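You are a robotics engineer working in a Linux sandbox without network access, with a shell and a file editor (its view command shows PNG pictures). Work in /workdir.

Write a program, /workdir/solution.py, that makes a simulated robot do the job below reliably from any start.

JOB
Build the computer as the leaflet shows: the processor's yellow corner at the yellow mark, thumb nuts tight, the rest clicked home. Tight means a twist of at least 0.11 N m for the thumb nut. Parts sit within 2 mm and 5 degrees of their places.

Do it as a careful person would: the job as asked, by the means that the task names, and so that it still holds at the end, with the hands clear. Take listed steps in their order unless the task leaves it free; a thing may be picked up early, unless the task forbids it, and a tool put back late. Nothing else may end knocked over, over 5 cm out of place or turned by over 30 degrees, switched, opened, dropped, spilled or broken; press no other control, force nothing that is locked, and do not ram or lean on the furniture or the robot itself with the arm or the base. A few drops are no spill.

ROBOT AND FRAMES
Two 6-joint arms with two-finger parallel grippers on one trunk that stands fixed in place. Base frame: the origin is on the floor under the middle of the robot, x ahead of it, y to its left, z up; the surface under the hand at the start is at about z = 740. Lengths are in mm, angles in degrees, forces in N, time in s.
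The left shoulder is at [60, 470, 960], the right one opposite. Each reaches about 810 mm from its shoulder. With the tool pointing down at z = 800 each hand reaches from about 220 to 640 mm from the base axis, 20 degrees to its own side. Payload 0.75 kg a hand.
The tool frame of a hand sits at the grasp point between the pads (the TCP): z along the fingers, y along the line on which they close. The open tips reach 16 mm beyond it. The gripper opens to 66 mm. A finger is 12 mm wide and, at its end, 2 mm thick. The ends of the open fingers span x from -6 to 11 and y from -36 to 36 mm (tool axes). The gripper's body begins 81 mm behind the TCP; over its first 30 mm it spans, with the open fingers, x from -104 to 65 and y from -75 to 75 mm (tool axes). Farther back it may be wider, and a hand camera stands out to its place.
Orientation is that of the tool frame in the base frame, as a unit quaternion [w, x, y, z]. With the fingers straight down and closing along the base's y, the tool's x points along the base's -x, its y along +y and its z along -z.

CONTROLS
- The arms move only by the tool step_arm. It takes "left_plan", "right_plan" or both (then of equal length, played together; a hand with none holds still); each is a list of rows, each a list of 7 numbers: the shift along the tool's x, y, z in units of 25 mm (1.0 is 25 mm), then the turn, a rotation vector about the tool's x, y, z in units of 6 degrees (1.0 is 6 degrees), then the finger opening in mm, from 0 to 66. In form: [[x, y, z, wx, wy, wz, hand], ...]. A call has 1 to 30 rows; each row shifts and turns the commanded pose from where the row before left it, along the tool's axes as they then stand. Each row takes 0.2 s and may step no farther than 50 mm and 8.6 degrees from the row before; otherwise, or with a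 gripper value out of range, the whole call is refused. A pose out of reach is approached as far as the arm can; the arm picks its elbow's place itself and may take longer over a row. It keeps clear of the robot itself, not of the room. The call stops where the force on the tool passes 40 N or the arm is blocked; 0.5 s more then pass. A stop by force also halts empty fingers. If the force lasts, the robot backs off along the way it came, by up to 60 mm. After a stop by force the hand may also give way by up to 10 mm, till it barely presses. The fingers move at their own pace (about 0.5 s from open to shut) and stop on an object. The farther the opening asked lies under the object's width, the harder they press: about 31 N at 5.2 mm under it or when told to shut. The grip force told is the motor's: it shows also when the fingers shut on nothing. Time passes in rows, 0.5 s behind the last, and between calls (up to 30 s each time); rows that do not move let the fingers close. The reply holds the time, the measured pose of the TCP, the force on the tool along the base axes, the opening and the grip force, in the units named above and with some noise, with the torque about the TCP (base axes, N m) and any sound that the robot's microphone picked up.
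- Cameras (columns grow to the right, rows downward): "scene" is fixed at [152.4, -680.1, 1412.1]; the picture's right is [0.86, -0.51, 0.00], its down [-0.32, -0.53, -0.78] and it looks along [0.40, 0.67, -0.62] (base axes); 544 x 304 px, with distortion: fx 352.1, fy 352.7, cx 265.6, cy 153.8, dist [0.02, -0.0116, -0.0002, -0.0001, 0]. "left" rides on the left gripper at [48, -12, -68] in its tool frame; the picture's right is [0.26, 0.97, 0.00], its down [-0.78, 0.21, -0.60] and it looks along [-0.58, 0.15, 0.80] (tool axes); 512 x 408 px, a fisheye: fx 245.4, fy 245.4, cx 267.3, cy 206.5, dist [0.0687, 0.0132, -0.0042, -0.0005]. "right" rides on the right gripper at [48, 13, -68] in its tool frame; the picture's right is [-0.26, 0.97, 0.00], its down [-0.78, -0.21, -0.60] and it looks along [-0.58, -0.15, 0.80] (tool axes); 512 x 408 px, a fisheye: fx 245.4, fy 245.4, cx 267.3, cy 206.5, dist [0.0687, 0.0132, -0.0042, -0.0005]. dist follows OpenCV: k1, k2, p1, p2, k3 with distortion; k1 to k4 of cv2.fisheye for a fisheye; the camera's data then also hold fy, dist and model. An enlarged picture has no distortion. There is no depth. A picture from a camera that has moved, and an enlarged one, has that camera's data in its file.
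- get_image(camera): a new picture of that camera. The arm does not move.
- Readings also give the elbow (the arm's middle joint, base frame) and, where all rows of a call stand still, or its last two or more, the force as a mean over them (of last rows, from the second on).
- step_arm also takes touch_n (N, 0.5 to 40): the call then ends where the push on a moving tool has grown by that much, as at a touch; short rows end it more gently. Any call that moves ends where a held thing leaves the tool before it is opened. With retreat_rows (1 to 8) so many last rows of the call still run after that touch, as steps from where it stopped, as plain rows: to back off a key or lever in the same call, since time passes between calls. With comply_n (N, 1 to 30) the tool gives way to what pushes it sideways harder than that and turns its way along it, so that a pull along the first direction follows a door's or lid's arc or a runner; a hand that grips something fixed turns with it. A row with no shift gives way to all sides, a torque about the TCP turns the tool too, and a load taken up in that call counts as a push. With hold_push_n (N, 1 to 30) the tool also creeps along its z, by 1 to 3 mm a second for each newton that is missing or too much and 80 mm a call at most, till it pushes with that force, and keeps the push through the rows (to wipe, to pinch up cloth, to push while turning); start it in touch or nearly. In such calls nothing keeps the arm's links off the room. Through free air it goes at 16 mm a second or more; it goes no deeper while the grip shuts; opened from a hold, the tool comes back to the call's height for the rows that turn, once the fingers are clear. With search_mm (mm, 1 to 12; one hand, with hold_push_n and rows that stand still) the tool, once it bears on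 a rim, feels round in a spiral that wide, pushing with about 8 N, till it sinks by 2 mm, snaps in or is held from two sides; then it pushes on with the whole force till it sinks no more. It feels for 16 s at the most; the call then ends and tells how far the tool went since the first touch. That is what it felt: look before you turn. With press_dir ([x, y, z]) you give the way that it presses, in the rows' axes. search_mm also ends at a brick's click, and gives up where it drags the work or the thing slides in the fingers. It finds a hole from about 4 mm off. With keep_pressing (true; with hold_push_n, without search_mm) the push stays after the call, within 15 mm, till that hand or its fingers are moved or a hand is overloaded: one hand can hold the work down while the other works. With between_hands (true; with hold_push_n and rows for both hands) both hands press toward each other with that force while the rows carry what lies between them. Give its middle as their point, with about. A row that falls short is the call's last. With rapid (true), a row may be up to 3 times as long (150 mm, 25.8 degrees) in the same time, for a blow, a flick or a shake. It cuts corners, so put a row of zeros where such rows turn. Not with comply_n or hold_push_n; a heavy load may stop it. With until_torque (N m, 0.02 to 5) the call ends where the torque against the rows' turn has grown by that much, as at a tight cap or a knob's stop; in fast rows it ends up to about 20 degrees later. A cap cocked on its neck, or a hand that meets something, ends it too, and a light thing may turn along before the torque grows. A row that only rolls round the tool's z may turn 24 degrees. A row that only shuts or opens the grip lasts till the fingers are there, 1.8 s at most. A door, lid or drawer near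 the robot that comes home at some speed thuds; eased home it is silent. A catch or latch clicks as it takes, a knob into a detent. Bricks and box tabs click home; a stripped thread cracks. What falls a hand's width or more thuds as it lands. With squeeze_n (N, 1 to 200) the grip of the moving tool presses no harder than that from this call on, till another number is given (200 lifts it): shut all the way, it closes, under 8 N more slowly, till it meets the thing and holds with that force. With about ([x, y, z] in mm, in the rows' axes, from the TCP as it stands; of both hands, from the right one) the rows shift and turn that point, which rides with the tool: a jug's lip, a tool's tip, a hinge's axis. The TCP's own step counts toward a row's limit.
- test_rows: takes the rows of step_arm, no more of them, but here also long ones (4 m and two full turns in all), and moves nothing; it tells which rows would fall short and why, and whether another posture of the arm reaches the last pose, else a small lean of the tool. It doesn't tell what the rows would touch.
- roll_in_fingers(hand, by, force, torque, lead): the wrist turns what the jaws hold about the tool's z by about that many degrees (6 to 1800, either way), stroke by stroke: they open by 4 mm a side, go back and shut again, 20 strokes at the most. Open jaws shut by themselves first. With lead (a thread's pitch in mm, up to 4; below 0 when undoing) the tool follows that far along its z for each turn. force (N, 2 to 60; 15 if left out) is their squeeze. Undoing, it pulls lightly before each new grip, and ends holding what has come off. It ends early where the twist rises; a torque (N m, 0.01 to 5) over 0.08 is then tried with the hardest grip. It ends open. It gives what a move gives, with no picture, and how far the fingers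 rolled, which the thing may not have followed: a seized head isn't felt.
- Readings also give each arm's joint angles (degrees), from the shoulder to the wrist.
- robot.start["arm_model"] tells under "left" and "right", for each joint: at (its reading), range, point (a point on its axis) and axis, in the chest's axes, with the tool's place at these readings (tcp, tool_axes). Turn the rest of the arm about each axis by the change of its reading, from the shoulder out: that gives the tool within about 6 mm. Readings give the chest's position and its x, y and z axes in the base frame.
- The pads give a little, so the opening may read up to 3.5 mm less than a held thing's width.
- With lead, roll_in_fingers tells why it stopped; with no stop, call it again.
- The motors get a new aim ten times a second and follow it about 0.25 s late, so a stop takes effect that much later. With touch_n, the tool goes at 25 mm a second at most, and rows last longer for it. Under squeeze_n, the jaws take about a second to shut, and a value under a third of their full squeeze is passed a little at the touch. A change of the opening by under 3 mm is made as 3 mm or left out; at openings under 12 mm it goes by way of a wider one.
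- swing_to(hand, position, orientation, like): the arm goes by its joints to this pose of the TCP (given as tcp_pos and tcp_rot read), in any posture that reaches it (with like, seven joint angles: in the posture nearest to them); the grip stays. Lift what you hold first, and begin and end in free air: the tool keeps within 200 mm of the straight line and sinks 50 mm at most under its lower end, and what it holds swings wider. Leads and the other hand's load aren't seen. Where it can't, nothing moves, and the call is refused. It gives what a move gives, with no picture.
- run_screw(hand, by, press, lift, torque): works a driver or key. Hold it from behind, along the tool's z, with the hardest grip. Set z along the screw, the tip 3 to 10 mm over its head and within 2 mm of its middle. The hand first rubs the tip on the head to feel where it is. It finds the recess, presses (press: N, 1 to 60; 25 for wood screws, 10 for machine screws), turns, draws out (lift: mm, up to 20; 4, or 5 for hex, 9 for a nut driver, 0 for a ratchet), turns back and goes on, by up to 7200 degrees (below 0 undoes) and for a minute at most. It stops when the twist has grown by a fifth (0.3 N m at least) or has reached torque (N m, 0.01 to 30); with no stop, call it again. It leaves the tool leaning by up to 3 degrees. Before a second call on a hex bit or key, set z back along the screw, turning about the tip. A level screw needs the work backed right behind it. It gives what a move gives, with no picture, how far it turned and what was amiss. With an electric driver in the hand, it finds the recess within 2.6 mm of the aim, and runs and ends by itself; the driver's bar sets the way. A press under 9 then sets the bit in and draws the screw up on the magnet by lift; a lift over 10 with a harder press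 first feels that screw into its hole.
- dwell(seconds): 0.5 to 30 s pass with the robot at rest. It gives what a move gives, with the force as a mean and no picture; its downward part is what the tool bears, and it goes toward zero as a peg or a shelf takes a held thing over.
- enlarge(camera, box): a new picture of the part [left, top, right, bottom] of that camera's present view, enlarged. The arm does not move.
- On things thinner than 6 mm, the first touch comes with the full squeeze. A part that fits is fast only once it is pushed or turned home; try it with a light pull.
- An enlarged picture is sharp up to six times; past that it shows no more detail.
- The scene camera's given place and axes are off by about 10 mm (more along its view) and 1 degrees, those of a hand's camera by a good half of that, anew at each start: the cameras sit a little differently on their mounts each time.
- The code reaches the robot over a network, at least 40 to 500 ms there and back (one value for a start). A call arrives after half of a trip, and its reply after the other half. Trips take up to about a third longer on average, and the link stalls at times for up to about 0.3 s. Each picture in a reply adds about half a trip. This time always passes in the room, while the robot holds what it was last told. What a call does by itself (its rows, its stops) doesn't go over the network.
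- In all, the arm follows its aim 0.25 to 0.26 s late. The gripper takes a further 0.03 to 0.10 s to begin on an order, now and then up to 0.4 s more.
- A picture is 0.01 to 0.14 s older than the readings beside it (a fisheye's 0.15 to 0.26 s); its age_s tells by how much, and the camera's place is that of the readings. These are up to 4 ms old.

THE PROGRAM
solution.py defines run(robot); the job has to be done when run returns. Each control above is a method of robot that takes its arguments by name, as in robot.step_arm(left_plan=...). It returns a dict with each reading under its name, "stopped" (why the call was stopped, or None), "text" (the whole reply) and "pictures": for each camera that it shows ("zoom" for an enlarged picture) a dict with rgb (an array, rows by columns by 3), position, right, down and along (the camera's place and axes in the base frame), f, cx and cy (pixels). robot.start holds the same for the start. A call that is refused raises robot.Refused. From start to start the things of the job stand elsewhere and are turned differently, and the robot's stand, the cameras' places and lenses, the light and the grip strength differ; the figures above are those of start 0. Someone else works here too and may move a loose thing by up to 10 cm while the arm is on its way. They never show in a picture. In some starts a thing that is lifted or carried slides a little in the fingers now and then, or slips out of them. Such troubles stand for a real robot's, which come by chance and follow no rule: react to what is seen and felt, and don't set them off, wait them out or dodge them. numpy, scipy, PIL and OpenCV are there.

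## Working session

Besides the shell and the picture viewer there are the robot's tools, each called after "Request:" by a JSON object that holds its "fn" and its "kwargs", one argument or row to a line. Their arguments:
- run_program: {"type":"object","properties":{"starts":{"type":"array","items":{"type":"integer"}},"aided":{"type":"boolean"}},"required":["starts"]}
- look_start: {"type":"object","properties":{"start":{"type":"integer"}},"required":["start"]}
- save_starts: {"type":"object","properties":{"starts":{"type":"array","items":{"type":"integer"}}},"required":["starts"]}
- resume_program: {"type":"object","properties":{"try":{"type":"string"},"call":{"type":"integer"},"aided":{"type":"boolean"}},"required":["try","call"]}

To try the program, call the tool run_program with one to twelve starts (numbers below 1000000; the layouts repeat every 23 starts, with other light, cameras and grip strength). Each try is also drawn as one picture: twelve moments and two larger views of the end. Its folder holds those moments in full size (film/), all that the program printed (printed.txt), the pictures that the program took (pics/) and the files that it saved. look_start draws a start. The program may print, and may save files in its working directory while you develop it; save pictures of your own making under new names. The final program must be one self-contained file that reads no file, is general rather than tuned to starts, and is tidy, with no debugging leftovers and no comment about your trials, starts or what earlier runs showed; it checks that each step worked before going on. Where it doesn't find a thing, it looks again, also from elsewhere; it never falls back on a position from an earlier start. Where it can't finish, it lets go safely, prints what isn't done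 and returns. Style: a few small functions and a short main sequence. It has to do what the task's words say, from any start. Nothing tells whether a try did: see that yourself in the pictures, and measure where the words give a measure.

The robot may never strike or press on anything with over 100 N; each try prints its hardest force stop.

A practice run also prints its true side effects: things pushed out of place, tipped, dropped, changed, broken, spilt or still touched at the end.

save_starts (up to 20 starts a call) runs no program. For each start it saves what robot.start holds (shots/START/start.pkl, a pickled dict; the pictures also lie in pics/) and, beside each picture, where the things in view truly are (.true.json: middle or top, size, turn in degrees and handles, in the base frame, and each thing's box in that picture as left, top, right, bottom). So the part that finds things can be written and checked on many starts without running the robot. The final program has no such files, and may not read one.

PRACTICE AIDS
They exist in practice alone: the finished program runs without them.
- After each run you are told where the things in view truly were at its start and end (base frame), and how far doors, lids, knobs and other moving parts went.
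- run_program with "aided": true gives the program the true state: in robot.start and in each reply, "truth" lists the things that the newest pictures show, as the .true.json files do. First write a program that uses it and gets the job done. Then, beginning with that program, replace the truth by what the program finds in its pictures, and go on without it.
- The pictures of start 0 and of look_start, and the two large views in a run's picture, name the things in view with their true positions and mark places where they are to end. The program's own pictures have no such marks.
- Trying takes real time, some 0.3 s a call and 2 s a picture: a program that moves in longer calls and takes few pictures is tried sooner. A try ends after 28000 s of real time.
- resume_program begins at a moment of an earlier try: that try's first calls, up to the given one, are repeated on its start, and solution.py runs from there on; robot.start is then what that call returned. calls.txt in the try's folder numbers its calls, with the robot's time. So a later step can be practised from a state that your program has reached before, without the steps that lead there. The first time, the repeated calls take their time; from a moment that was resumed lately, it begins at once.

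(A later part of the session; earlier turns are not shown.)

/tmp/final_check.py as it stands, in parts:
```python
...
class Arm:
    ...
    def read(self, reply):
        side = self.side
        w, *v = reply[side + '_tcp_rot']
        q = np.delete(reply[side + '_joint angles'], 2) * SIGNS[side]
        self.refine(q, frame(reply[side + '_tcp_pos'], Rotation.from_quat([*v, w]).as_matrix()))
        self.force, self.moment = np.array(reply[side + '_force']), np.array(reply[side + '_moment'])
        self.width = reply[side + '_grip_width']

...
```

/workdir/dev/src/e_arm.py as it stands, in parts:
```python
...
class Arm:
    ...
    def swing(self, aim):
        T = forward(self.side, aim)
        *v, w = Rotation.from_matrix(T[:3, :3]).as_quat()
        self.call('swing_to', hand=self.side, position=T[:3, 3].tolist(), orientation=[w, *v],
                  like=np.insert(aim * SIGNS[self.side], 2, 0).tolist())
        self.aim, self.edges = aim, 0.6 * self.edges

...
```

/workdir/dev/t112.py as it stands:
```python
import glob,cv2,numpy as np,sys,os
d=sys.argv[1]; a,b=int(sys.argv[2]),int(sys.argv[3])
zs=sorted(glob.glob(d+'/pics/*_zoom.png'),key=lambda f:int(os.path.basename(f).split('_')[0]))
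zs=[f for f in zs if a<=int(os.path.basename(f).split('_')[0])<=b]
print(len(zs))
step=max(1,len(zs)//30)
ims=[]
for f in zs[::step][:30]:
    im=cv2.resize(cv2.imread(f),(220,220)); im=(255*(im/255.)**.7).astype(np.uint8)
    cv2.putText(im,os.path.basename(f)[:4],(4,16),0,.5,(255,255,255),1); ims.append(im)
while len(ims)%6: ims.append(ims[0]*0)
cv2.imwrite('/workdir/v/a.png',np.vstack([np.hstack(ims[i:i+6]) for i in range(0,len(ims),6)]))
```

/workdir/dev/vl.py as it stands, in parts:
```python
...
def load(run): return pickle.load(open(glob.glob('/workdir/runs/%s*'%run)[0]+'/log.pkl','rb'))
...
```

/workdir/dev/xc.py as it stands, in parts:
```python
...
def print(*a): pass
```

View /workdir/v/a.png

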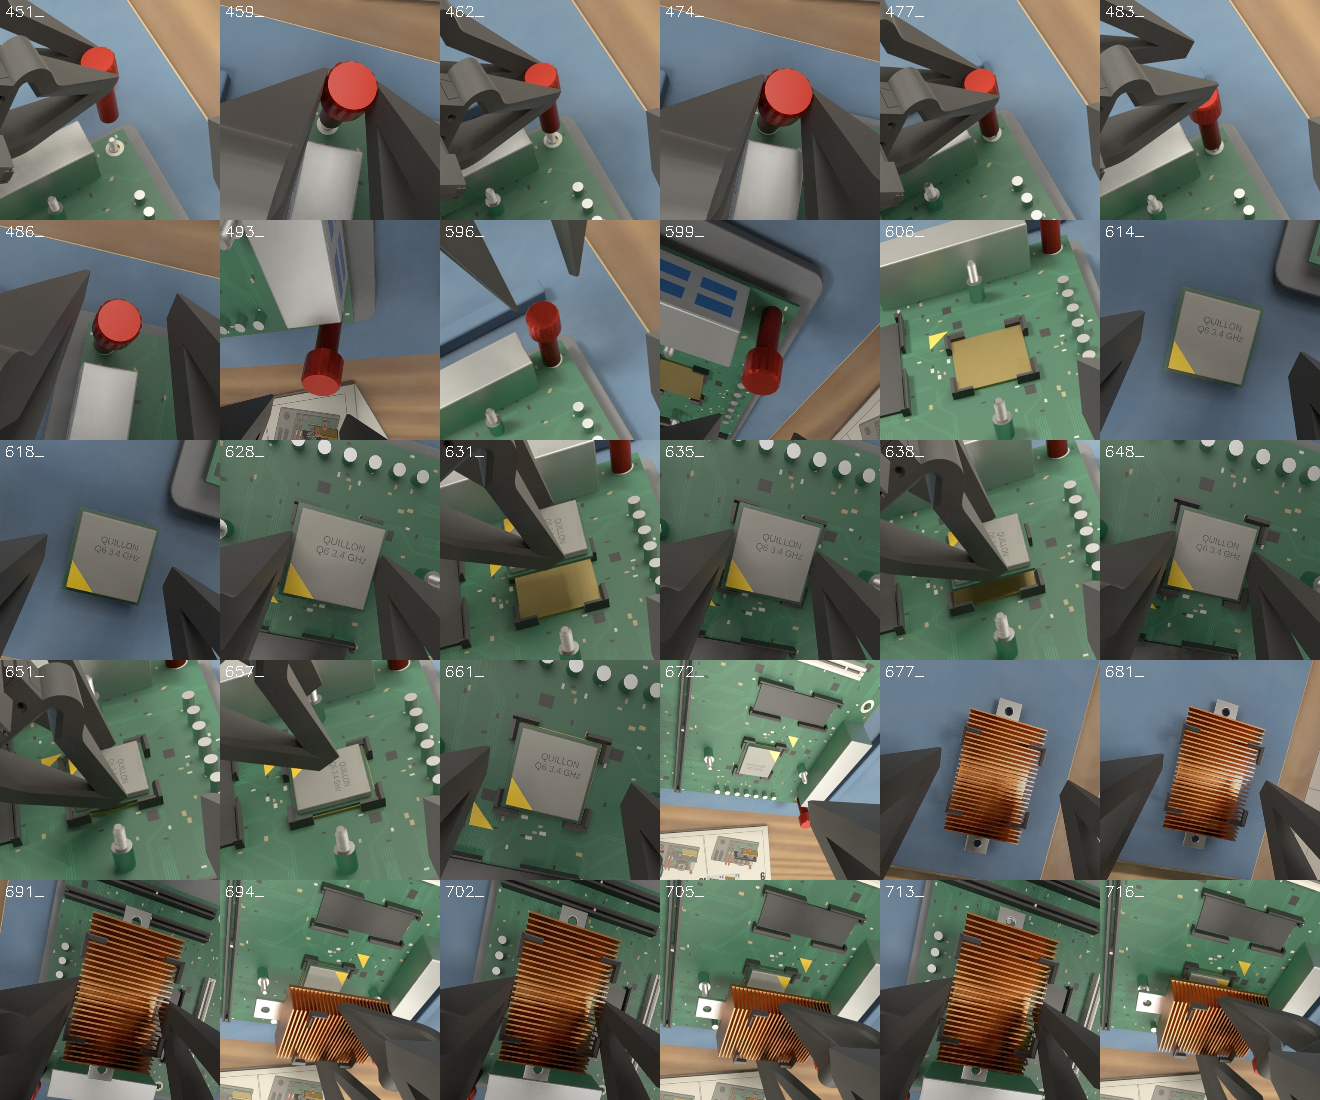

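Request:
{"fn": "run_program", "kwargs": {
  "starts": [1012,1013,1014,1015,1016,1017,1018,1019,1020,1021,1022]
}}

```text
start 1012: the program ran to its end; ended at 4077 s after 1847 calls; force stops 0; side effects: none; picture: runs/065_start1012/film.png
truly, at the start (base frame, mm): green motherboard middle [550.0, 270.0, 775.0], turned -90.0 degrees; processor middle [385.0, 190.0, 760.0], turned -90.0 degrees; copper cooler middle [385.0, 310.0, 766.0], turned -90.0 degrees; thumb nut middle [380.0, 115.0, 769.0], turned -90.0 degrees; thumb nut middle [405.0, 44.0, 756.0], turned -73.0 degrees; thumb nut middle [380.0, 11.0, 769.0], turned -90.0 degrees; thumb nut middle [309.0, -42.0, 751.0], turned -121.0 degrees; cooler fan middle [380.0, -110.0, 755.0], turned -90.0 degrees; purple heat sink middle [365.0, -205.0, 755.0], turned -90.0 degrees; memory stick middle [590.0, -215.0, 768.0], turned -90.0 degrees; memory stick middle [590.0, -260.0, 768.0], turned -90.0 degrees; graphics card middle [480.0, -338.0, 787.0], turned -90.0 degrees; sound card middle [444.0, -227.0, 756.0], turned -173.0 degrees; teal drive middle [610.0, -320.0, 798.0], turned -90.0 degrees; teal drive middle [610.0, -380.0, 798.0], turned -90.0 degrees; green power button middle [360.0, -310.0, 761.0], turned -90.0 degrees
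truly, at the end (base frame, mm): green motherboard middle [522.0, 7.0, 781.0], turned -94.0 degrees; copper cooler middle [565.0, 16.0, 793.0], turned -94.0 degrees; thumb nut middle [618.0, 91.0, 789.0], turned -154.0 degrees; thumb nut middle [569.0, 67.0, 804.0], turned 75.0 degrees; thumb nut middle [426.0, -76.0, 789.0], turned -151.0 degrees; thumb nut middle [561.0, -36.0, 804.0], turned 146.0 degrees; cooler fan middle [565.0, 16.0, 814.0], turned -4.0 degrees; purple heat sink middle [508.0, 33.0, 777.0], turned -94.0 degrees; memory stick middle [547.0, -61.0, 788.0], turned -94.0 degrees; memory stick middle [546.0, -83.0, 788.0], turned -94.0 degrees; graphics card middle [471.0, 24.0, 808.0], turned -94.0 degrees; sound card middle [437.0, 54.0, 801.0], turned -94.0 degrees; teal drive middle [562.0, -128.0, 808.0], turned -94.0 degrees; teal drive middle [560.0, -162.0, 808.0], turned -94.0 degrees; green power button middle [436.0, -137.0, 773.0], turned -95.0 degrees
Trouble: something is in the way of the fingers
The computer is built.

start 1013: the program ran to its end; ended at 3264 s after 1761 calls; force stops 0; side effects: none; picture: runs/065_start1013/film.png
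truly, at the start (base frame, mm): green motherboard middle [550.0, 270.0, 775.0], turned -90.0 degrees; processor middle [385.0, 190.0, 760.0], turned -90.0 degrees; copper cooler middle [385.0, 310.0, 766.0], turned -90.0 degrees; thumb nut middle [380.0, 115.0, 769.0], turned -90.0 degrees; thumb nut middle [407.0, 62.0, 756.0], turned -94.0 degrees; thumb nut middle [316.0, -3.0, 753.0], turned -134.0 degrees; thumb nut middle [380.0, -41.0, 769.0], turned -90.0 degrees; cooler fan middle [380.0, -110.0, 755.0], turned -90.0 degrees; purple heat sink middle [365.0, -205.0, 755.0], turned -90.0 degrees; memory stick middle [590.0, -215.0, 768.0], turned -90.0 degrees; memory stick middle [590.0, -260.0, 768.0], turned -90.0 degrees; graphics card middle [480.0, -338.0, 787.0], turned -90.0 degrees; sound card middle [415.0, -341.0, 780.0], turned -90.0 degrees; teal drive middle [610.0, -320.0, 798.0], turned -90.0 degrees; teal drive middle [610.0, -380.0, 798.0], turned -90.0 degrees; green power button middle [360.0, -310.0, 761.0], turned -90.0 degrees
truly, at the end (base frame, mm): green motherboard middle [535.0, -16.0, 781.0], turned -89.0 degrees; copper cooler middle [577.0, -2.0, 793.0], turned -89.0 degrees; thumb nut middle [623.0, 76.0, 789.0], turned -161.0 degrees; thumb nut middle [576.0, 49.0, 804.0], turned 120.0 degrees; thumb nut middle [577.0, -55.0, 804.0], turned 149.0 degrees; thumb nut middle [446.0, -107.0, 789.0], turned -148.0 degrees; cooler fan middle [577.0, -2.0, 814.0], turned 1.0 degrees; purple heat sink middle [519.0, 9.0, 777.0], turned -89.0 degrees; memory stick middle [566.0, -81.0, 788.0], turned -90.0 degrees; memory stick middle [566.0, -103.0, 788.0], turned -89.0 degrees; graphics card middle [483.0, -3.0, 808.0], turned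 -89.0 degrees; sound card middle [446.0, 24.0, 801.0], turned -89.0 degrees; teal drive middle [587.0, -147.0, 808.0], turned -89.0 degrees; teal drive middle [587.0, -181.0, 808.0], turned -89.0 degrees; green power button middle [462.0, -166.0, 773.0], turned -90.0 degrees
The computer is built.

start 1014: the program ran to its end; ended at 3754 s after 1975 calls; force stops 0; side effects: none; picture: runs/065_start1014/film.png
truly, at the start (base frame, mm): green motherboard middle [600.0, 270.0, 775.0], turned -90.0 degrees; processor middle [435.0, 190.0, 760.0], turned -90.0 degrees; copper cooler middle [435.0, 310.0, 766.0], turned -90.0 degrees; thumb nut middle [361.0, 141.0, 752.0], turned 160.0 degrees; thumb nut middle [383.0, 51.0, 756.0], turned 145.0 degrees; thumb nut middle [362.0, -21.0, 752.0], turned 158.0 degrees; thumb nut middle [385.0, -82.0, 756.0], turned 16.0 degrees; cooler fan middle [430.0, -110.0, 755.0], turned -90.0 degrees; purple heat sink middle [386.0, -399.0, 755.0], turned -117.0 degrees; memory stick middle [640.0, -215.0, 768.0], turned -90.0 degrees; memory stick middle [640.0, -260.0, 768.0], turned -90.0 degrees; graphics card middle [530.0, -337.0, 787.0], turned -90.0 degrees; sound card middle [465.0, -341.0, 780.0], turned -90.0 degrees; teal drive middle [660.0, -320.0, 798.0], turned -90.0 degrees; teal drive middle [660.0, -380.0, 798.0], turned -90.0 degrees; green power button middle [410.0, -310.0, 761.0], turned -90.0 degrees
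truly, at the end (base frame, mm): green motherboard middle [566.0, -4.0, 781.0], turned -84.0 degrees; copper cooler middle [607.0, 12.0, 793.0], turned -83.0 degrees; thumb nut middle [645.0, 96.0, 789.0], turned 160.0 degrees; thumb nut middle [486.0, -103.0, 789.0], turned 149.0 degrees; thumb nut middle [612.0, -39.0, 804.0], turned 81.0 degrees; thumb nut middle [601.0, 64.0, 804.0], turned 83.0 degrees; cooler fan middle [607.0, 12.0, 814.0], turned 6.0 degrees; purple heat sink middle [547.0, 19.0, 777.0], turned -84.0 degrees; memory stick middle [603.0, -66.0, 788.0], turned -84.0 degrees; memory stick middle [605.0, -88.0, 788.0], turned -84.0 degrees; graphics card middle [513.0, 4.0, 808.0], turned -84.0 degrees; sound card middle [474.0, 27.0, 801.0], turned -84.0 degrees; teal drive middle [630.0, -129.0, 808.0], turned -83.0 degrees; teal drive middle [634.0, -163.0, 808.0], turned -84.0 degrees; green power button middle [508.0, -161.0, 773.0], turned -82.0 degrees
The computer is built.

start 1015: the program ran to its end; ended at 3907 s after 1864 calls; force stops 0; side effects: none; picture: runs/065_start1015/film.png
truly, at the start (base frame, mm): green motherboard middle [550.0, 270.0, 775.0], turned -90.0 degrees; processor middle [385.0, 190.0, 760.0], turned -90.0 degrees; copper cooler middle [385.0, 310.0, 766.0], turned -90.0 degrees; thumb nut middle [298.0, 126.0, 748.0], turned 175.0 degrees; thumb nut middle [326.0, 43.0, 756.0], turned -133.0 degrees; thumb nut middle [301.0, -6.0, 748.0], turned 174.0 degrees; thumb nut middle [317.0, -83.0, 753.0], turned -160.0 degrees; cooler fan middle [380.0, -110.0, 755.0], turned -90.0 degrees; purple heat sink middle [365.0, -205.0, 755.0], turned -90.0 degrees; memory stick middle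 [590.0, -215.0, 768.0], turned -90.0 degrees; memory stick middle [590.0, -260.0, 768.0], turned -90.0 degrees; graphics card middle [480.0, -338.0, 787.0], turned -90.0 degrees; sound card middle [415.0, -341.0, 780.0], turned -90.0 degrees; teal drive middle [610.0, -320.0, 798.0], turned -90.0 degrees; teal drive middle [610.0, -380.0, 798.0], turned -90.0 degrees; green power button middle [360.0, -310.0, 761.0], turned -90.0 degrees
truly, at the end (base frame, mm): green motherboard middle [539.0, -14.0, 781.0], turned -89.0 degrees; copper cooler middle [581.0, -1.0, 793.0], turned -89.0 degrees; thumb nut middle [450.0, -105.0, 789.0], turned 125.0 degrees; thumb nut middle [627.0, 78.0, 789.0], turned 87.0 degrees; thumb nut middle [580.0, 50.0, 804.0], turned 94.0 degrees; thumb nut middle [582.0, -54.0, 804.0], turned -170.0 degrees; cooler fan middle [581.0, -1.0, 814.0], turned -89.0 degrees; purple heat sink middle [523.0, 11.0, 777.0], turned -89.0 degrees; memory stick middle [570.0, -80.0, 788.0], turned -89.0 degrees; memory stick middle [570.0, -102.0, 788.0], turned -89.0 degrees; graphics card middle [487.0, -1.0, 808.0], turned -89.0 degrees; sound card middle [451.0, 25.0, 801.0], turned -89.0 degrees; teal drive middle [591.0, -145.0, 808.0], turned -89.0 degrees; teal drive middle [591.0, -179.0, 808.0], turned -89.0 degrees; green power button middle [466.0, -165.0, 773.0], turned -90.0 degrees
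Trouble: the fan is not where it was
The computer is built.

start 1016: the program ran to its end; ended at 3862 s after 1772 calls; force stops 0; side effects: none; picture: runs/065_start1016/film.png
truly, at the start (base frame, mm): green motherboard middle [550.0, 270.0, 775.0], turned -90.0 degrees; processor middle [385.0, 190.0, 760.0], turned -90.0 degrees; copper cooler middle [352.0, 339.0, 766.0], turned -176.0 degrees; thumb nut middle [380.0, 115.0, 769.0], turned -90.0 degrees; thumb nut middle [386.0, 42.0, 756.0], turned 179.0 degrees; thumb nut middle [380.0, 11.0, 769.0], turned -90.0 degrees; thumb nut middle [380.0, -41.0, 769.0], turned -90.0 degrees; cooler fan middle [380.0, -110.0, 755.0], turned -90.0 degrees; purple heat sink middle [307.0, 76.0, 752.0], turned 81.0 degrees; memory stick middle [590.0, -215.0, 768.0], turned -90.0 degrees; memory stick middle [590.0, -260.0, 768.0], turned -90.0 degrees; graphics card middle [480.0, -337.0, 787.0], turned -90.0 degrees; sound card middle [415.0, -341.0, 780.0], turned -90.0 degrees; teal drive middle [610.0, -320.0, 798.0], turned -90.0 degrees; teal drive middle [610.0, -380.0, 798.0], turned -90.0 degrees; green power button middle [360.0, -310.0, 761.0], turned -90.0 degrees
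truly, at the end (base frame, mm): green motherboard middle [537.0, -14.0, 781.0], turned -89.0 degrees; copper cooler middle [579.0, -2.0, 793.0], turned -89.0 degrees; thumb nut middle [580.0, -54.0, 804.0], turned -177.0 degrees; thumb nut middle [579.0, 50.0, 804.0], turned 92.0 degrees; thumb nut middle [626.0, 78.0, 789.0], turned -140.0 degrees; thumb nut middle [448.0, -105.0, 789.0], turned -139.0 degrees; cooler fan middle [579.0, -2.0, 814.0], turned 1.0 degrees; purple heat sink middle [521.0, 11.0, 777.0], turned 91.0 degrees; memory stick middle [568.0, -80.0, 788.0], turned -89.0 degrees; memory stick middle [568.0, -102.0, 788.0], turned -89.0 degrees; graphics card middle [485.0, -1.0, 808.0], turned -90.0 degrees; sound card middle [449.0, 25.0, 801.0], turned -90.0 degrees; teal drive middle [588.0, -145.0, 808.0], turned -90.0 degrees; teal drive middle [589.0, -179.0, 808.0], turned -90.0 degrees; green power button middle [464.0, -164.0, 773.0], turned -91.0 degrees
Trouble: the heat sink is not where it was
The computer is built.

start 1017: the program ran to its end; ended at 3361 s after 1914 calls; force stops 0; side effects: none; picture: runs/065_start1017/film.png
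truly, at the start (base frame, mm): green motherboard middle [550.0, 220.0, 775.0], turned -90.0 degrees; processor middle [385.0, 140.0, 760.0], turned -90.0 degrees; copper cooler middle [385.0, 260.0, 766.0], turned -90.0 degrees; thumb nut middle [316.0, 96.0, 753.0], turned 177.0 degrees; thumb nut middle [380.0, 13.0, 769.0], turned -90.0 degrees; thumb nut middle [380.0, -39.0, 769.0], turned -90.0 degrees; thumb nut middle [380.0, -91.0, 769.0], turned -90.0 degrees; cooler fan middle [380.0, -160.0, 755.0], turned -90.0 degrees; purple heat sink middle [335.0, -440.0, 755.0], turned -43.0 degrees; memory stick middle [590.0, -265.0, 768.0], turned -90.0 degrees; memory stick middle [590.0, -310.0, 768.0], turned -90.0 degrees; graphics card middle [480.0, -388.0, 787.0], turned -90.0 degrees; sound card middle [415.0, -391.0, 780.0], turned -90.0 degrees; teal drive middle [610.0, -370.0, 798.0], turned -90.0 degrees; teal drive middle [610.0, -430.0, 798.0], turned -90.0 degrees; green power button middle [444.0, -287.0, 761.0], turned -3.0 degrees
truly, at the end (base frame, mm): green motherboard middle [523.0, 7.0, 781.0], turned -80.0 degrees; copper cooler middle [562.0, 27.0, 793.0], turned -80.0 degrees; thumb nut middle [553.0, 77.0, 804.0], turned 31.0 degrees; thumb nut middle [571.0, -25.0, 804.0], turned -161.0 degrees; thumb nut middle [596.0, 111.0, 789.0], turned -142.0 degrees; thumb nut middle [449.0, -97.0, 789.0], turned -154.0 degrees; cooler fan middle [562.0, 27.0, 814.0], turned -80.0 degrees; purple heat sink middle [503.0, 29.0, 777.0], turned -81.0 degrees; memory stick middle [563.0, -53.0, 788.0], turned -81.0 degrees; memory stick middle [567.0, -75.0, 788.0], turned -81.0 degrees; graphics card middle [469.0, 12.0, 808.0], turned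 -81.0 degrees; sound card middle [429.0, 33.0, 801.0], turned -80.0 degrees; teal drive middle [594.0, -115.0, 808.0], turned -80.0 degrees; teal drive middle [600.0, -148.0, 808.0], turned -80.0 degrees; green power button middle [474.0, -154.0, 773.0], turned 159.0 degrees
Trouble: the processor slipped out of the fingers
Trouble: the heat sink slipped out of the fingers
Trouble: the graphics card is not where it was
The computer is built.

start 1018: the program ran to its end; ended at 3488 s after 1744 calls; force stops 0; side effects: none; picture: runs/065_start1018/film.png
truly, at the start (base frame, mm): green motherboard middle [550.0, 270.0, 775.0], turned -90.0 degrees; processor middle [385.0, 190.0, 760.0], turned -90.0 degrees; copper cooler middle [385.0, 310.0, 766.0], turned -90.0 degrees; thumb nut middle [380.0, 115.0, 769.0], turned -90.0 degrees; thumb nut middle [380.0, 63.0, 769.0], turned -90.0 degrees; thumb nut middle [380.0, 11.0, 769.0], turned -90.0 degrees; thumb nut middle [318.0, -50.0, 753.0], turned -169.0 degrees; cooler fan middle [380.0, -110.0, 755.0], turned -90.0 degrees; purple heat sink middle [365.0, -205.0, 755.0], turned -90.0 degrees; memory stick middle [590.0, -215.0, 768.0], turned -90.0 degrees; memory stick middle [590.0, -260.0, 768.0], turned -90.0 degrees; graphics card middle [480.0, -338.0, 787.0], turned -90.0 degrees; sound card middle [415.0, -341.0, 780.0], turned -90.0 degrees; teal drive middle [610.0, -320.0, 798.0], turned -90.0 degrees; teal drive middle [610.0, -380.0, 798.0], turned -90.0 degrees; green power button middle [360.0, -310.0, 761.0], turned -90.0 degrees
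truly, at the end (base frame, mm): green motherboard middle [536.0, -15.0, 781.0], turned -89.0 degrees; copper cooler middle [578.0, -2.0, 793.0], turned -89.0 degrees; thumb nut middle [579.0, -54.0, 804.0], turned -178.0 degrees; thumb nut middle [625.0, 77.0, 789.0], turned -140.0 degrees; thumb nut middle [448.0, -105.0, 789.0], turned -148.0 degrees; thumb nut middle [577.0, 50.0, 804.0], turned 64.0 degrees; cooler fan middle [578.0, -2.0, 814.0], turned 1.0 degrees; purple heat sink middle [520.0, 10.0, 777.0], turned -89.0 degrees; memory stick middle [567.0, -80.0, 788.0], turned -90.0 degrees; memory stick middle [567.0, -102.0, 788.0], turned -89.0 degrees; graphics card middle [484.0, -2.0, 808.0], turned -89.0 degrees; sound card middle [448.0, 25.0, 801.0], turned -89.0 degrees; teal drive middle [588.0, -146.0, 808.0], turned -89.0 degrees; teal drive middle [589.0, -180.0, 808.0], turned -90.0 degrees; green power button middle [463.0, -165.0, 773.0], turned -90.0 degrees
The computer is built.

start 1019: the program ran to its end; ended at 4165 s after 2243 calls; force stops 0; side effects: none; picture: runs/065_start1019/film.png
truly, at the start (base frame, mm): green motherboard middle [600.0, 220.0, 775.0], turned -90.0 degrees; processor middle [435.0, 140.0, 760.0], turned -90.0 degrees; copper cooler middle [435.0, 260.0, 766.0], turned -90.0 degrees; thumb nut middle [340.0, 75.0, 748.0], turned -114.0 degrees; thumb nut middle [399.0, 12.0, 756.0], turned 172.0 degrees; thumb nut middle [347.0, -19.0, 748.0], turned -172.0 degrees; thumb nut middle [354.0, -112.0, 748.0], turned 145.0 degrees; cooler fan middle [430.0, -160.0, 755.0], turned -90.0 degrees; purple heat sink middle [415.0, -255.0, 755.0], turned -90.0 degrees; memory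 stick middle [640.0, -265.0, 768.0], turned -90.0 degrees; memory stick middle [640.0, -310.0, 768.0], turned -90.0 degrees; graphics card middle [530.0, -388.0, 787.0], turned -90.0 degrees; sound card middle [465.0, -391.0, 780.0], turned -90.0 degrees; teal drive middle [660.0, -370.0, 798.0], turned -90.0 degrees; teal drive middle [660.0, -430.0, 798.0], turned -90.0 degrees; green power button middle [410.0, -360.0, 761.0], turned -90.0 degrees
truly, at the end (base frame, mm): green motherboard middle [565.0, -23.0, 781.0], turned -70.0 degrees; copper cooler middle [600.0, 3.0, 793.0], turned -70.0 degrees; thumb nut middle [618.0, 91.0, 789.0], turned -79.0 degrees; thumb nut middle [582.0, 51.0, 804.0], turned 81.0 degrees; thumb nut middle [510.0, -140.0, 789.0], turned 119.0 degrees; thumb nut middle [618.0, -47.0, 804.0], turned 146.0 degrees; cooler fan middle [600.0, 3.0, 814.0], turned -70.0 degrees; purple heat sink middle [541.0, -5.0, 777.0], turned 110.0 degrees; memory stick middle [615.0, -75.0, 788.0], turned -70.0 degrees; memory stick middle [623.0, -96.0, 788.0], turned -70.0 degrees; graphics card middle [511.0, -28.0, 808.0], turned -70.0 degrees; sound card middle [468.0, -15.0, 801.0], turned -70.0 degrees; teal drive middle [656.0, -131.0, 808.0], turned -70.0 degrees; teal drive middle [668.0, -163.0, 808.0], turned -71.0 degrees; green power button middle [545.0, -191.0, 773.0], turned -69.0 degrees
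Trouble: the processor slipped out of the fingers
Trouble: the sound card slipped out of the fingers
The computer is built.

start 1020: the program ran to its end; ended at 3141 s after 1713 calls; force stops 0; side effects: none; picture: runs/065_start1020/film.png
truly, at the start (base frame, mm): green motherboard middle [550.0, 320.0, 775.0], turned -90.0 degrees; processor middle [385.0, 240.0, 760.0], turned -90.0 degrees; copper cooler middle [385.0, 360.0, 766.0], turned -90.0 degrees; thumb nut middle [315.0, 224.0, 753.0], turned -169.0 degrees; thumb nut middle [356.0, 88.0, 756.0], turned -92.0 degrees; thumb nut middle [302.0, 49.0, 748.0], turned 172.0 degrees; thumb nut middle [318.0, -31.0, 753.0], turned -174.0 degrees; cooler fan middle [380.0, -60.0, 755.0], turned -90.0 degrees; purple heat sink middle [313.0, -120.0, 752.0], turned -90.0 degrees; memory stick middle [590.0, -165.0, 768.0], turned -90.0 degrees; memory stick middle [590.0, -210.0, 768.0], turned -90.0 degrees; graphics card middle [480.0, -288.0, 787.0], turned -90.0 degrees; sound card middle [415.0, -291.0, 780.0], turned -90.0 degrees; teal drive middle [610.0, -270.0, 798.0], turned -90.0 degrees; teal drive middle [610.0, -330.0, 798.0], turned -90.0 degrees; green power button middle [360.0, -260.0, 761.0], turned -90.0 degrees
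truly, at the end (base frame, mm): green motherboard middle [522.0, 47.0, 781.0], turned -91.0 degrees; copper cooler middle [564.0, 59.0, 793.0], turned -90.0 degrees; thumb nut middle [431.0, -42.0, 789.0], turned 107.0 degrees; thumb nut middle [563.0, 7.0, 804.0], turned 133.0 degrees; thumb nut middle [565.0, 111.0, 804.0], turned 25.0 degrees; cooler fan middle [564.0, 59.0, 814.0], turned 0.0 degrees; purple heat sink middle [506.0, 72.0, 777.0], turned -91.0 degrees; memory stick middle [551.0, -19.0, 788.0], turned -91.0 degrees; memory stick middle [551.0, -41.0, 788.0], turned -91.0 degrees; graphics card middle [470.0, 61.0, 808.0], turned -90.0 degrees; sound card middle [434.0, 89.0, 801.0], turned -90.0 degrees; teal drive middle [571.0, -86.0, 808.0], turned -90.0 degrees; teal drive middle [571.0, -120.0, 808.0], turned -91.0 degrees; green power button middle [446.0, -103.0, 773.0], turned -91.0 degrees
The computer is built.

start 1021: the program ran to its end; ended at 3427 s after 1888 calls; force stops 0; side effects: none; picture: runs/065_start1021/film.png
truly, at the start (base frame, mm): green motherboard middle [600.0, 270.0, 775.0], turned -90.0 degrees; processor middle [435.0, 190.0, 760.0], turned -90.0 degrees; copper cooler middle [435.0, 310.0, 766.0], turned -90.0 degrees; thumb nut middle [362.0, 136.0, 752.0], turned 162.0 degrees; thumb nut middle [358.0, 85.0, 752.0], turned 179.0 degrees; thumb nut middle [354.0, 19.0, 752.0], turned -169.0 degrees; thumb nut middle [364.0, -127.0, 751.0], turned -113.0 degrees; cooler fan middle [430.0, -110.0, 755.0], turned -90.0 degrees; purple heat sink middle [415.0, -205.0, 755.0], turned -90.0 degrees; memory stick middle [640.0, -215.0, 768.0], turned -90.0 degrees; memory stick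 middle [640.0, -260.0, 768.0], turned -90.0 degrees; graphics card middle [530.0, -338.0, 787.0], turned -90.0 degrees; sound card middle [465.0, -341.0, 780.0], turned -90.0 degrees; teal drive middle [660.0, -320.0, 798.0], turned -90.0 degrees; teal drive middle [660.0, -380.0, 798.0], turned -90.0 degrees; green power button middle [410.0, -310.0, 761.0], turned -90.0 degrees
truly, at the end (base frame, mm): green motherboard middle [564.0, -6.0, 781.0], turned -83.0 degrees; copper cooler middle [604.0, 11.0, 793.0], turned -83.0 degrees; thumb nut middle [611.0, -41.0, 804.0], turned 107.0 degrees; thumb nut middle [643.0, 93.0, 789.0], turned 86.0 degrees; thumb nut middle [598.0, 62.0, 804.0], turned 113.0 degrees; thumb nut middle [486.0, -107.0, 789.0], turned 108.0 degrees; cooler fan middle [604.0, 11.0, 814.0], turned -83.0 degrees; purple heat sink middle [545.0, 16.0, 777.0], turned -83.0 degrees; memory stick middle [602.0, -68.0, 788.0], turned -83.0 degrees; memory stick middle [605.0, -90.0, 788.0], turned -83.0 degrees; graphics card middle [511.0, 1.0, 808.0], turned -83.0 degrees; sound card middle [472.0, 23.0, 801.0], turned -83.0 degrees; teal drive middle [630.0, -132.0, 808.0], turned -83.0 degrees; teal drive middle [634.0, -166.0, 808.0], turned -83.0 degrees; green power button middle [508.0, -165.0, 773.0], turned -83.0 degrees
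The computer is built.

start 1022: the program ran to its end; ended at 3402 s after 1804 calls; force stops 0; side effects: none; picture: runs/065_start1022/film.png
truly, at the start (base frame, mm): green motherboard middle [550.0, 270.0, 775.0], turned -90.0 degrees; processor middle [385.0, 190.0, 760.0], turned -90.0 degrees; copper cooler middle [385.0, 310.0, 766.0], turned -90.0 degrees; thumb nut middle [380.0, 115.0, 769.0], turned -90.0 degrees; thumb nut middle [380.0, 63.0, 769.0], turned -90.0 degrees; thumb nut middle [380.0, 11.0, 769.0], turned -90.0 degrees; thumb nut middle [317.0, -58.0, 753.0], turned -153.0 degrees; cooler fan middle [380.0, -110.0, 755.0], turned -90.0 degrees; purple heat sink middle [349.0, -421.0, 755.0], turned 174.0 degrees; memory stick middle [590.0, -215.0, 768.0], turned -90.0 degrees; memory stick middle [590.0, -260.0, 768.0], turned -90.0 degrees; graphics card middle [480.0, -337.0, 787.0], turned -90.0 degrees; sound card middle [415.0, -341.0, 780.0], turned -90.0 degrees; teal drive middle [610.0, -320.0, 798.0], turned -90.0 degrees; teal drive middle [610.0, -380.0, 798.0], turned -90.0 degrees; green power button middle [428.0, -241.0, 761.0], turned -86.0 degrees
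truly, at the end (base frame, mm): green motherboard middle [534.0, -13.0, 781.0], turned -90.0 degrees; copper cooler middle [577.0, 0.0, 793.0], turned -89.0 degrees; thumb nut middle [623.0, 78.0, 789.0], turned -145.0 degrees; thumb nut middle [577.0, -53.0, 804.0], turned 180.0 degrees; thumb nut middle [445.0, -104.0, 789.0], turned -154.0 degrees; thumb nut middle [576.0, 51.0, 804.0], turned 39.0 degrees; cooler fan middle [577.0, 0.0, 814.0], turned 1.0 degrees; purple heat sink middle [518.0, 12.0, 777.0], turned -90.0 degrees; memory stick middle [565.0, -79.0, 788.0], turned -90.0 degrees; memory stick middle [565.0, -101.0, 788.0], turned -90.0 degrees; graphics card middle [482.0, 0.0, 808.0], turned -90.0 degrees; sound card middle [446.0, 27.0, 801.0], turned -90.0 degrees; teal drive middle [586.0, -144.0, 808.0], turned -90.0 degrees; teal drive middle [586.0, -178.0, 808.0], turned -90.0 degrees; green power button middle [461.0, -163.0, 773.0], turned -166.0 degrees
Trouble: the heat sink is not where it was
Trouble: the graphics card is not where it was
The computer is built.
```

```bash
cd /workdir; ls runs/065_start1020 runs/065_start1020/film; python -c "
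import cv2
for s in (1020,): print(cv2.imread('runs/065_start%d/film.png'%s).shape)"
```

```text
runs/065_start1020:
calls.txt
film
film.png
pics
printed.txt
solution.py

runs/065_start1020/film:
00_0s.png
01_54s.png
02_163s.png
03_265s.png
04_433s.png
05_829s.png
06_1028s.png
07_1412s.png
08_1744s.png
09_2150s.png
10_2930s.png
11_3141s.png
(1000, 1280, 3)
```

View /workdir/runs/065_start1020/film.png

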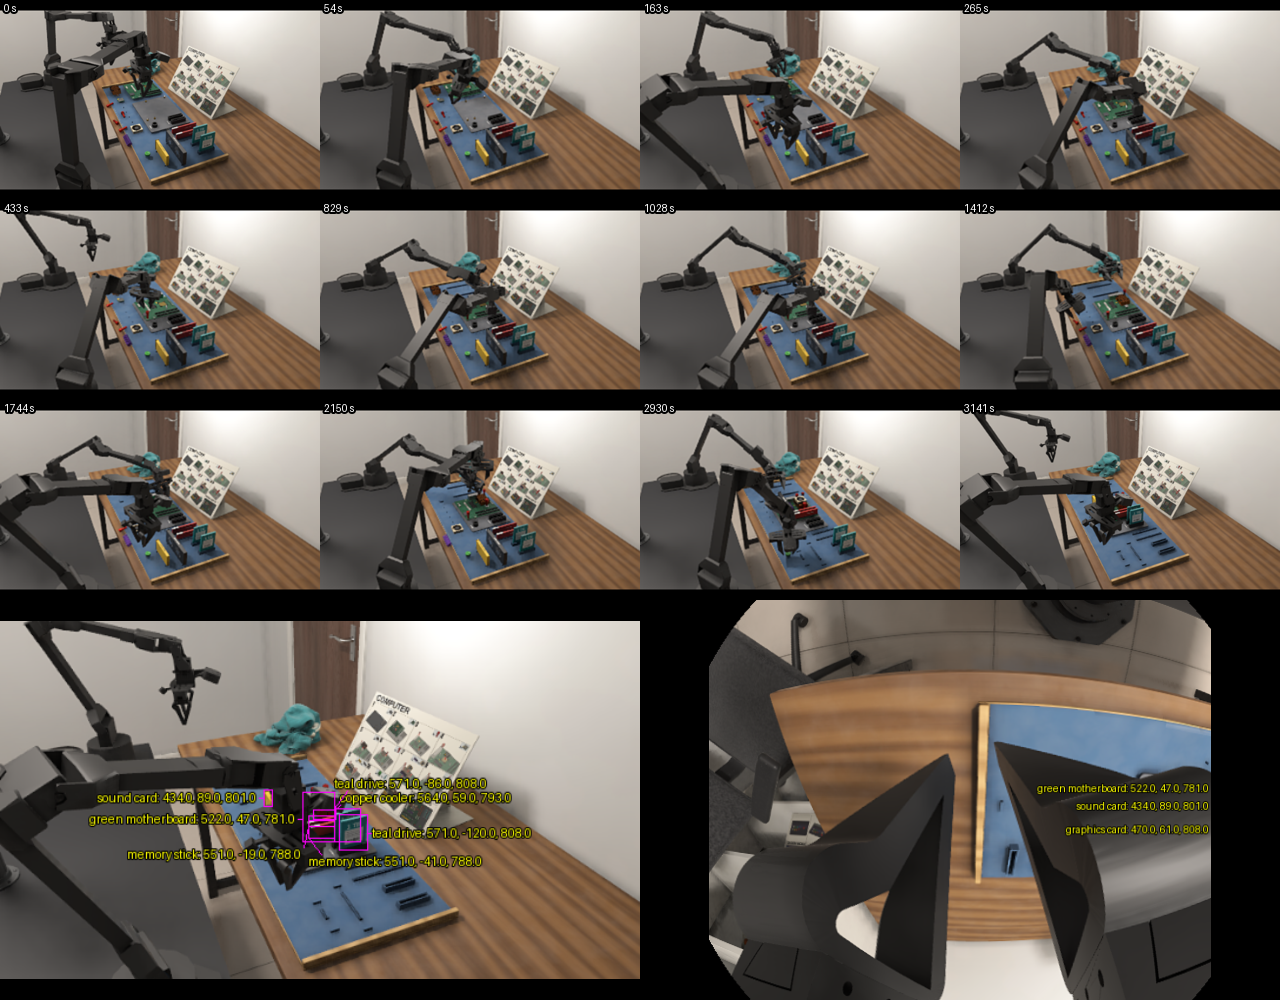

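```bash
cd /workdir; cat > dev/t113.py <<'E'
import glob,cv2,numpy as np,sys,os,json
d=sys.argv[1]; P=np.array(list(map(float,sys.argv[2:5])))
fs=sorted(glob.glob(d+'/pics/*.json'),key=lambda f:int(os.path.basename(f).split('_')[0]))
fs=[f for f in fs if 'true' not in f]
print(len(fs)); print(open(fs[-1]).read()[:600])
ims=[]
for f in fs[::-1]:
    j=json.load(open(f))
    if 'position' not in j: continue
    v=P-np.array(j['position']); c=np.array([v@j['right'],v@j['down'],v@j['along']])
    if c[2]<=0 or np.linalg.norm(v)>420: continue
    if 'fisheye' in str(j.get('model','')):
        r=np.hypot(c[0],c[1]); t=np.arctan2(r,c[2]); k=j['dist']; td=t*(1+k[0]*t**2+k[1]*t**4+k[2]*t**6+k[3]*t**8)
        u=j['cx']+j['f']*td*c[0]/r; w=j['cy']+j['f']*td*c[1]/r
    else:
        u=j['cx']+j['f']*c[0]/c[2]; w=j['cy']+j['f']*c[1]/c[2]
    im=cv2.imread(f[:-5]+'.png')
    if im is None: continue
    h,ww=im.shape[:2]
    if not(10<u<ww-10 and 10<w<h-10): continue
    s=int(j['f']*60/np.linalg.norm(v))
    t=cv2.resize(cv2.getRectSubPix(im,(2*s,2*s),(float(u),float(w))),(240,240)); t=(255*(t/255.)**.7).astype(np.uint8)
    cv2.putText(t,os.path.basename(f)[:-5],(4,16),0,.5,(255,255,255),1); ims.append(t)
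    if len(ims)==15: break
while len(ims)%5: ims.append(ims[0]*0)
cv2.imwrite('/workdir/v/b.png',np.vstack([np.hstack(ims[i:i+5]) for i in range(0,len(ims),5)]))
E
python dev/t113.py runs/065_start1020 613 136 789; sed -i 's/i>30/i>50/' dev/t111.py; python dev/t111.py 065
```

```text
443
{"position": [507.4, -111.6, 941.2], "right": [0.2251, 0.9706, 0.0852], "down": [0.6288, -0.2115, 0.7482], "along": [0.7443, -0.1148, -0.658], "f": 245.4, "cx": 267.3, "cy": 206.5, "fy": 245.4, "dist": [0.0687, 0.0132, -0.0042, -0.0005], "model": "fisheye", "age_s": 0.183}
```

View /workdir/v/b.png

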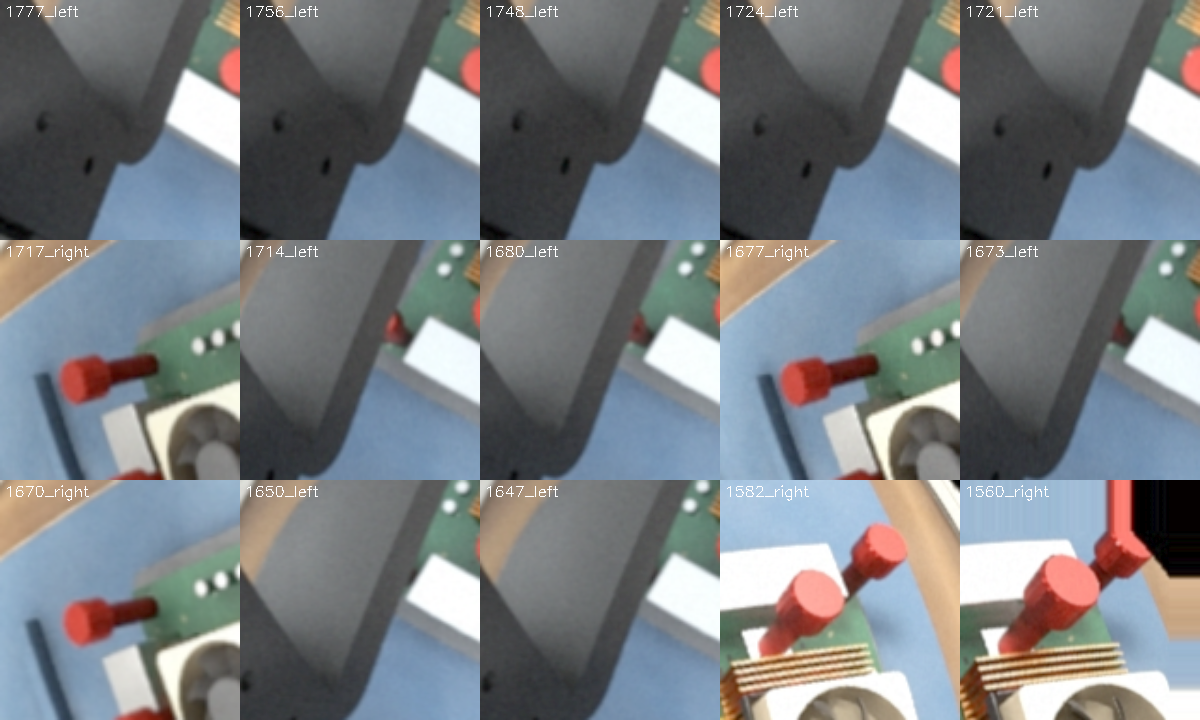

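View /workdir/v/a.png

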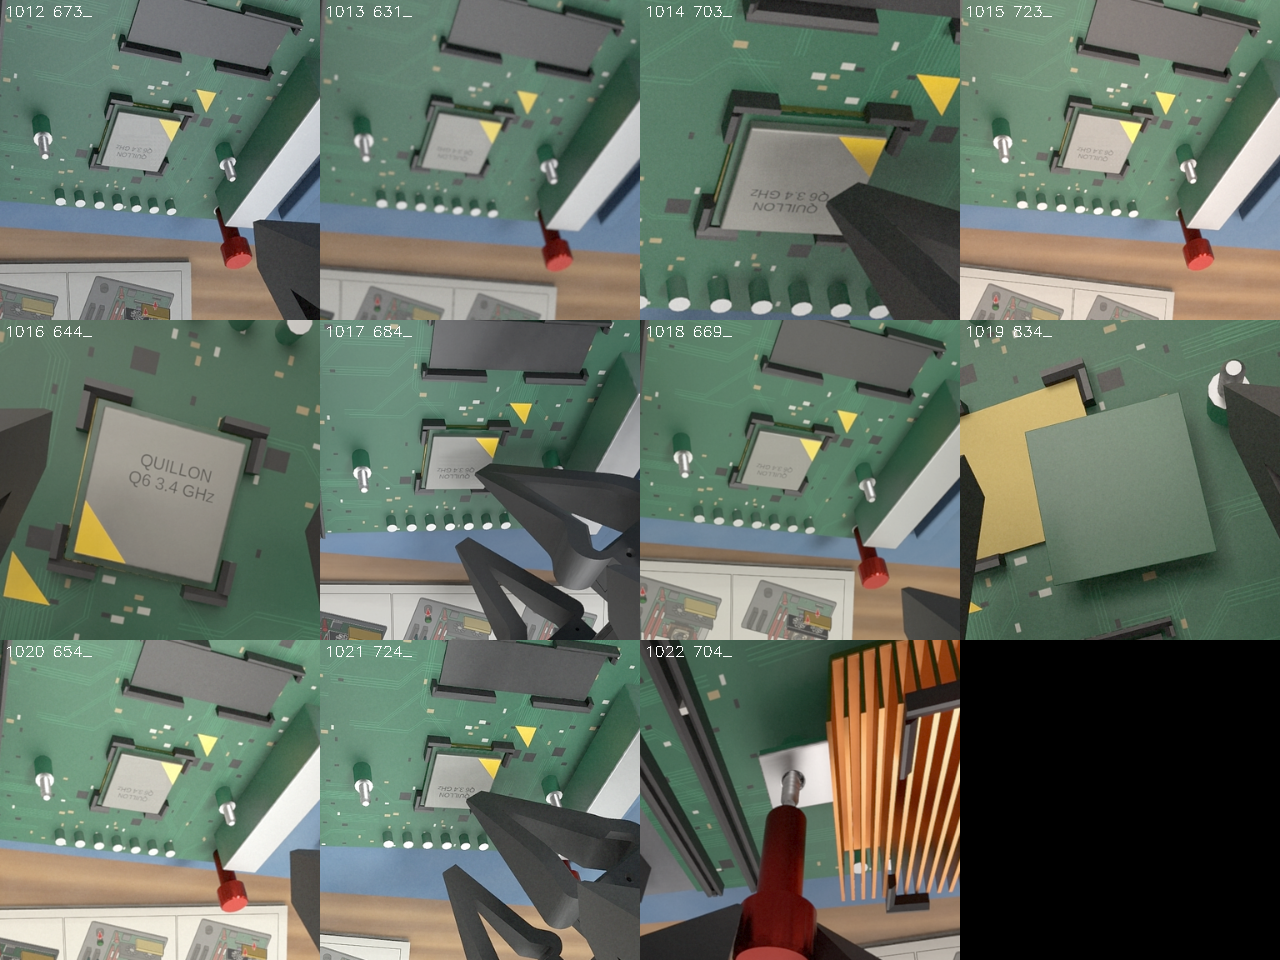

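```bash
cd /workdir; python dev/t112.py runs/065_start1019 815 1080; cp v/a.png v/b.png; python dev/t112.py runs/065_start1022 585 665; python - <<'E'
import cv2
im=cv2.imread('/workdir/v/a.png'); cv2.imwrite('/workdir/v/a.png',im[:660])
E
```

```text
38
12
```

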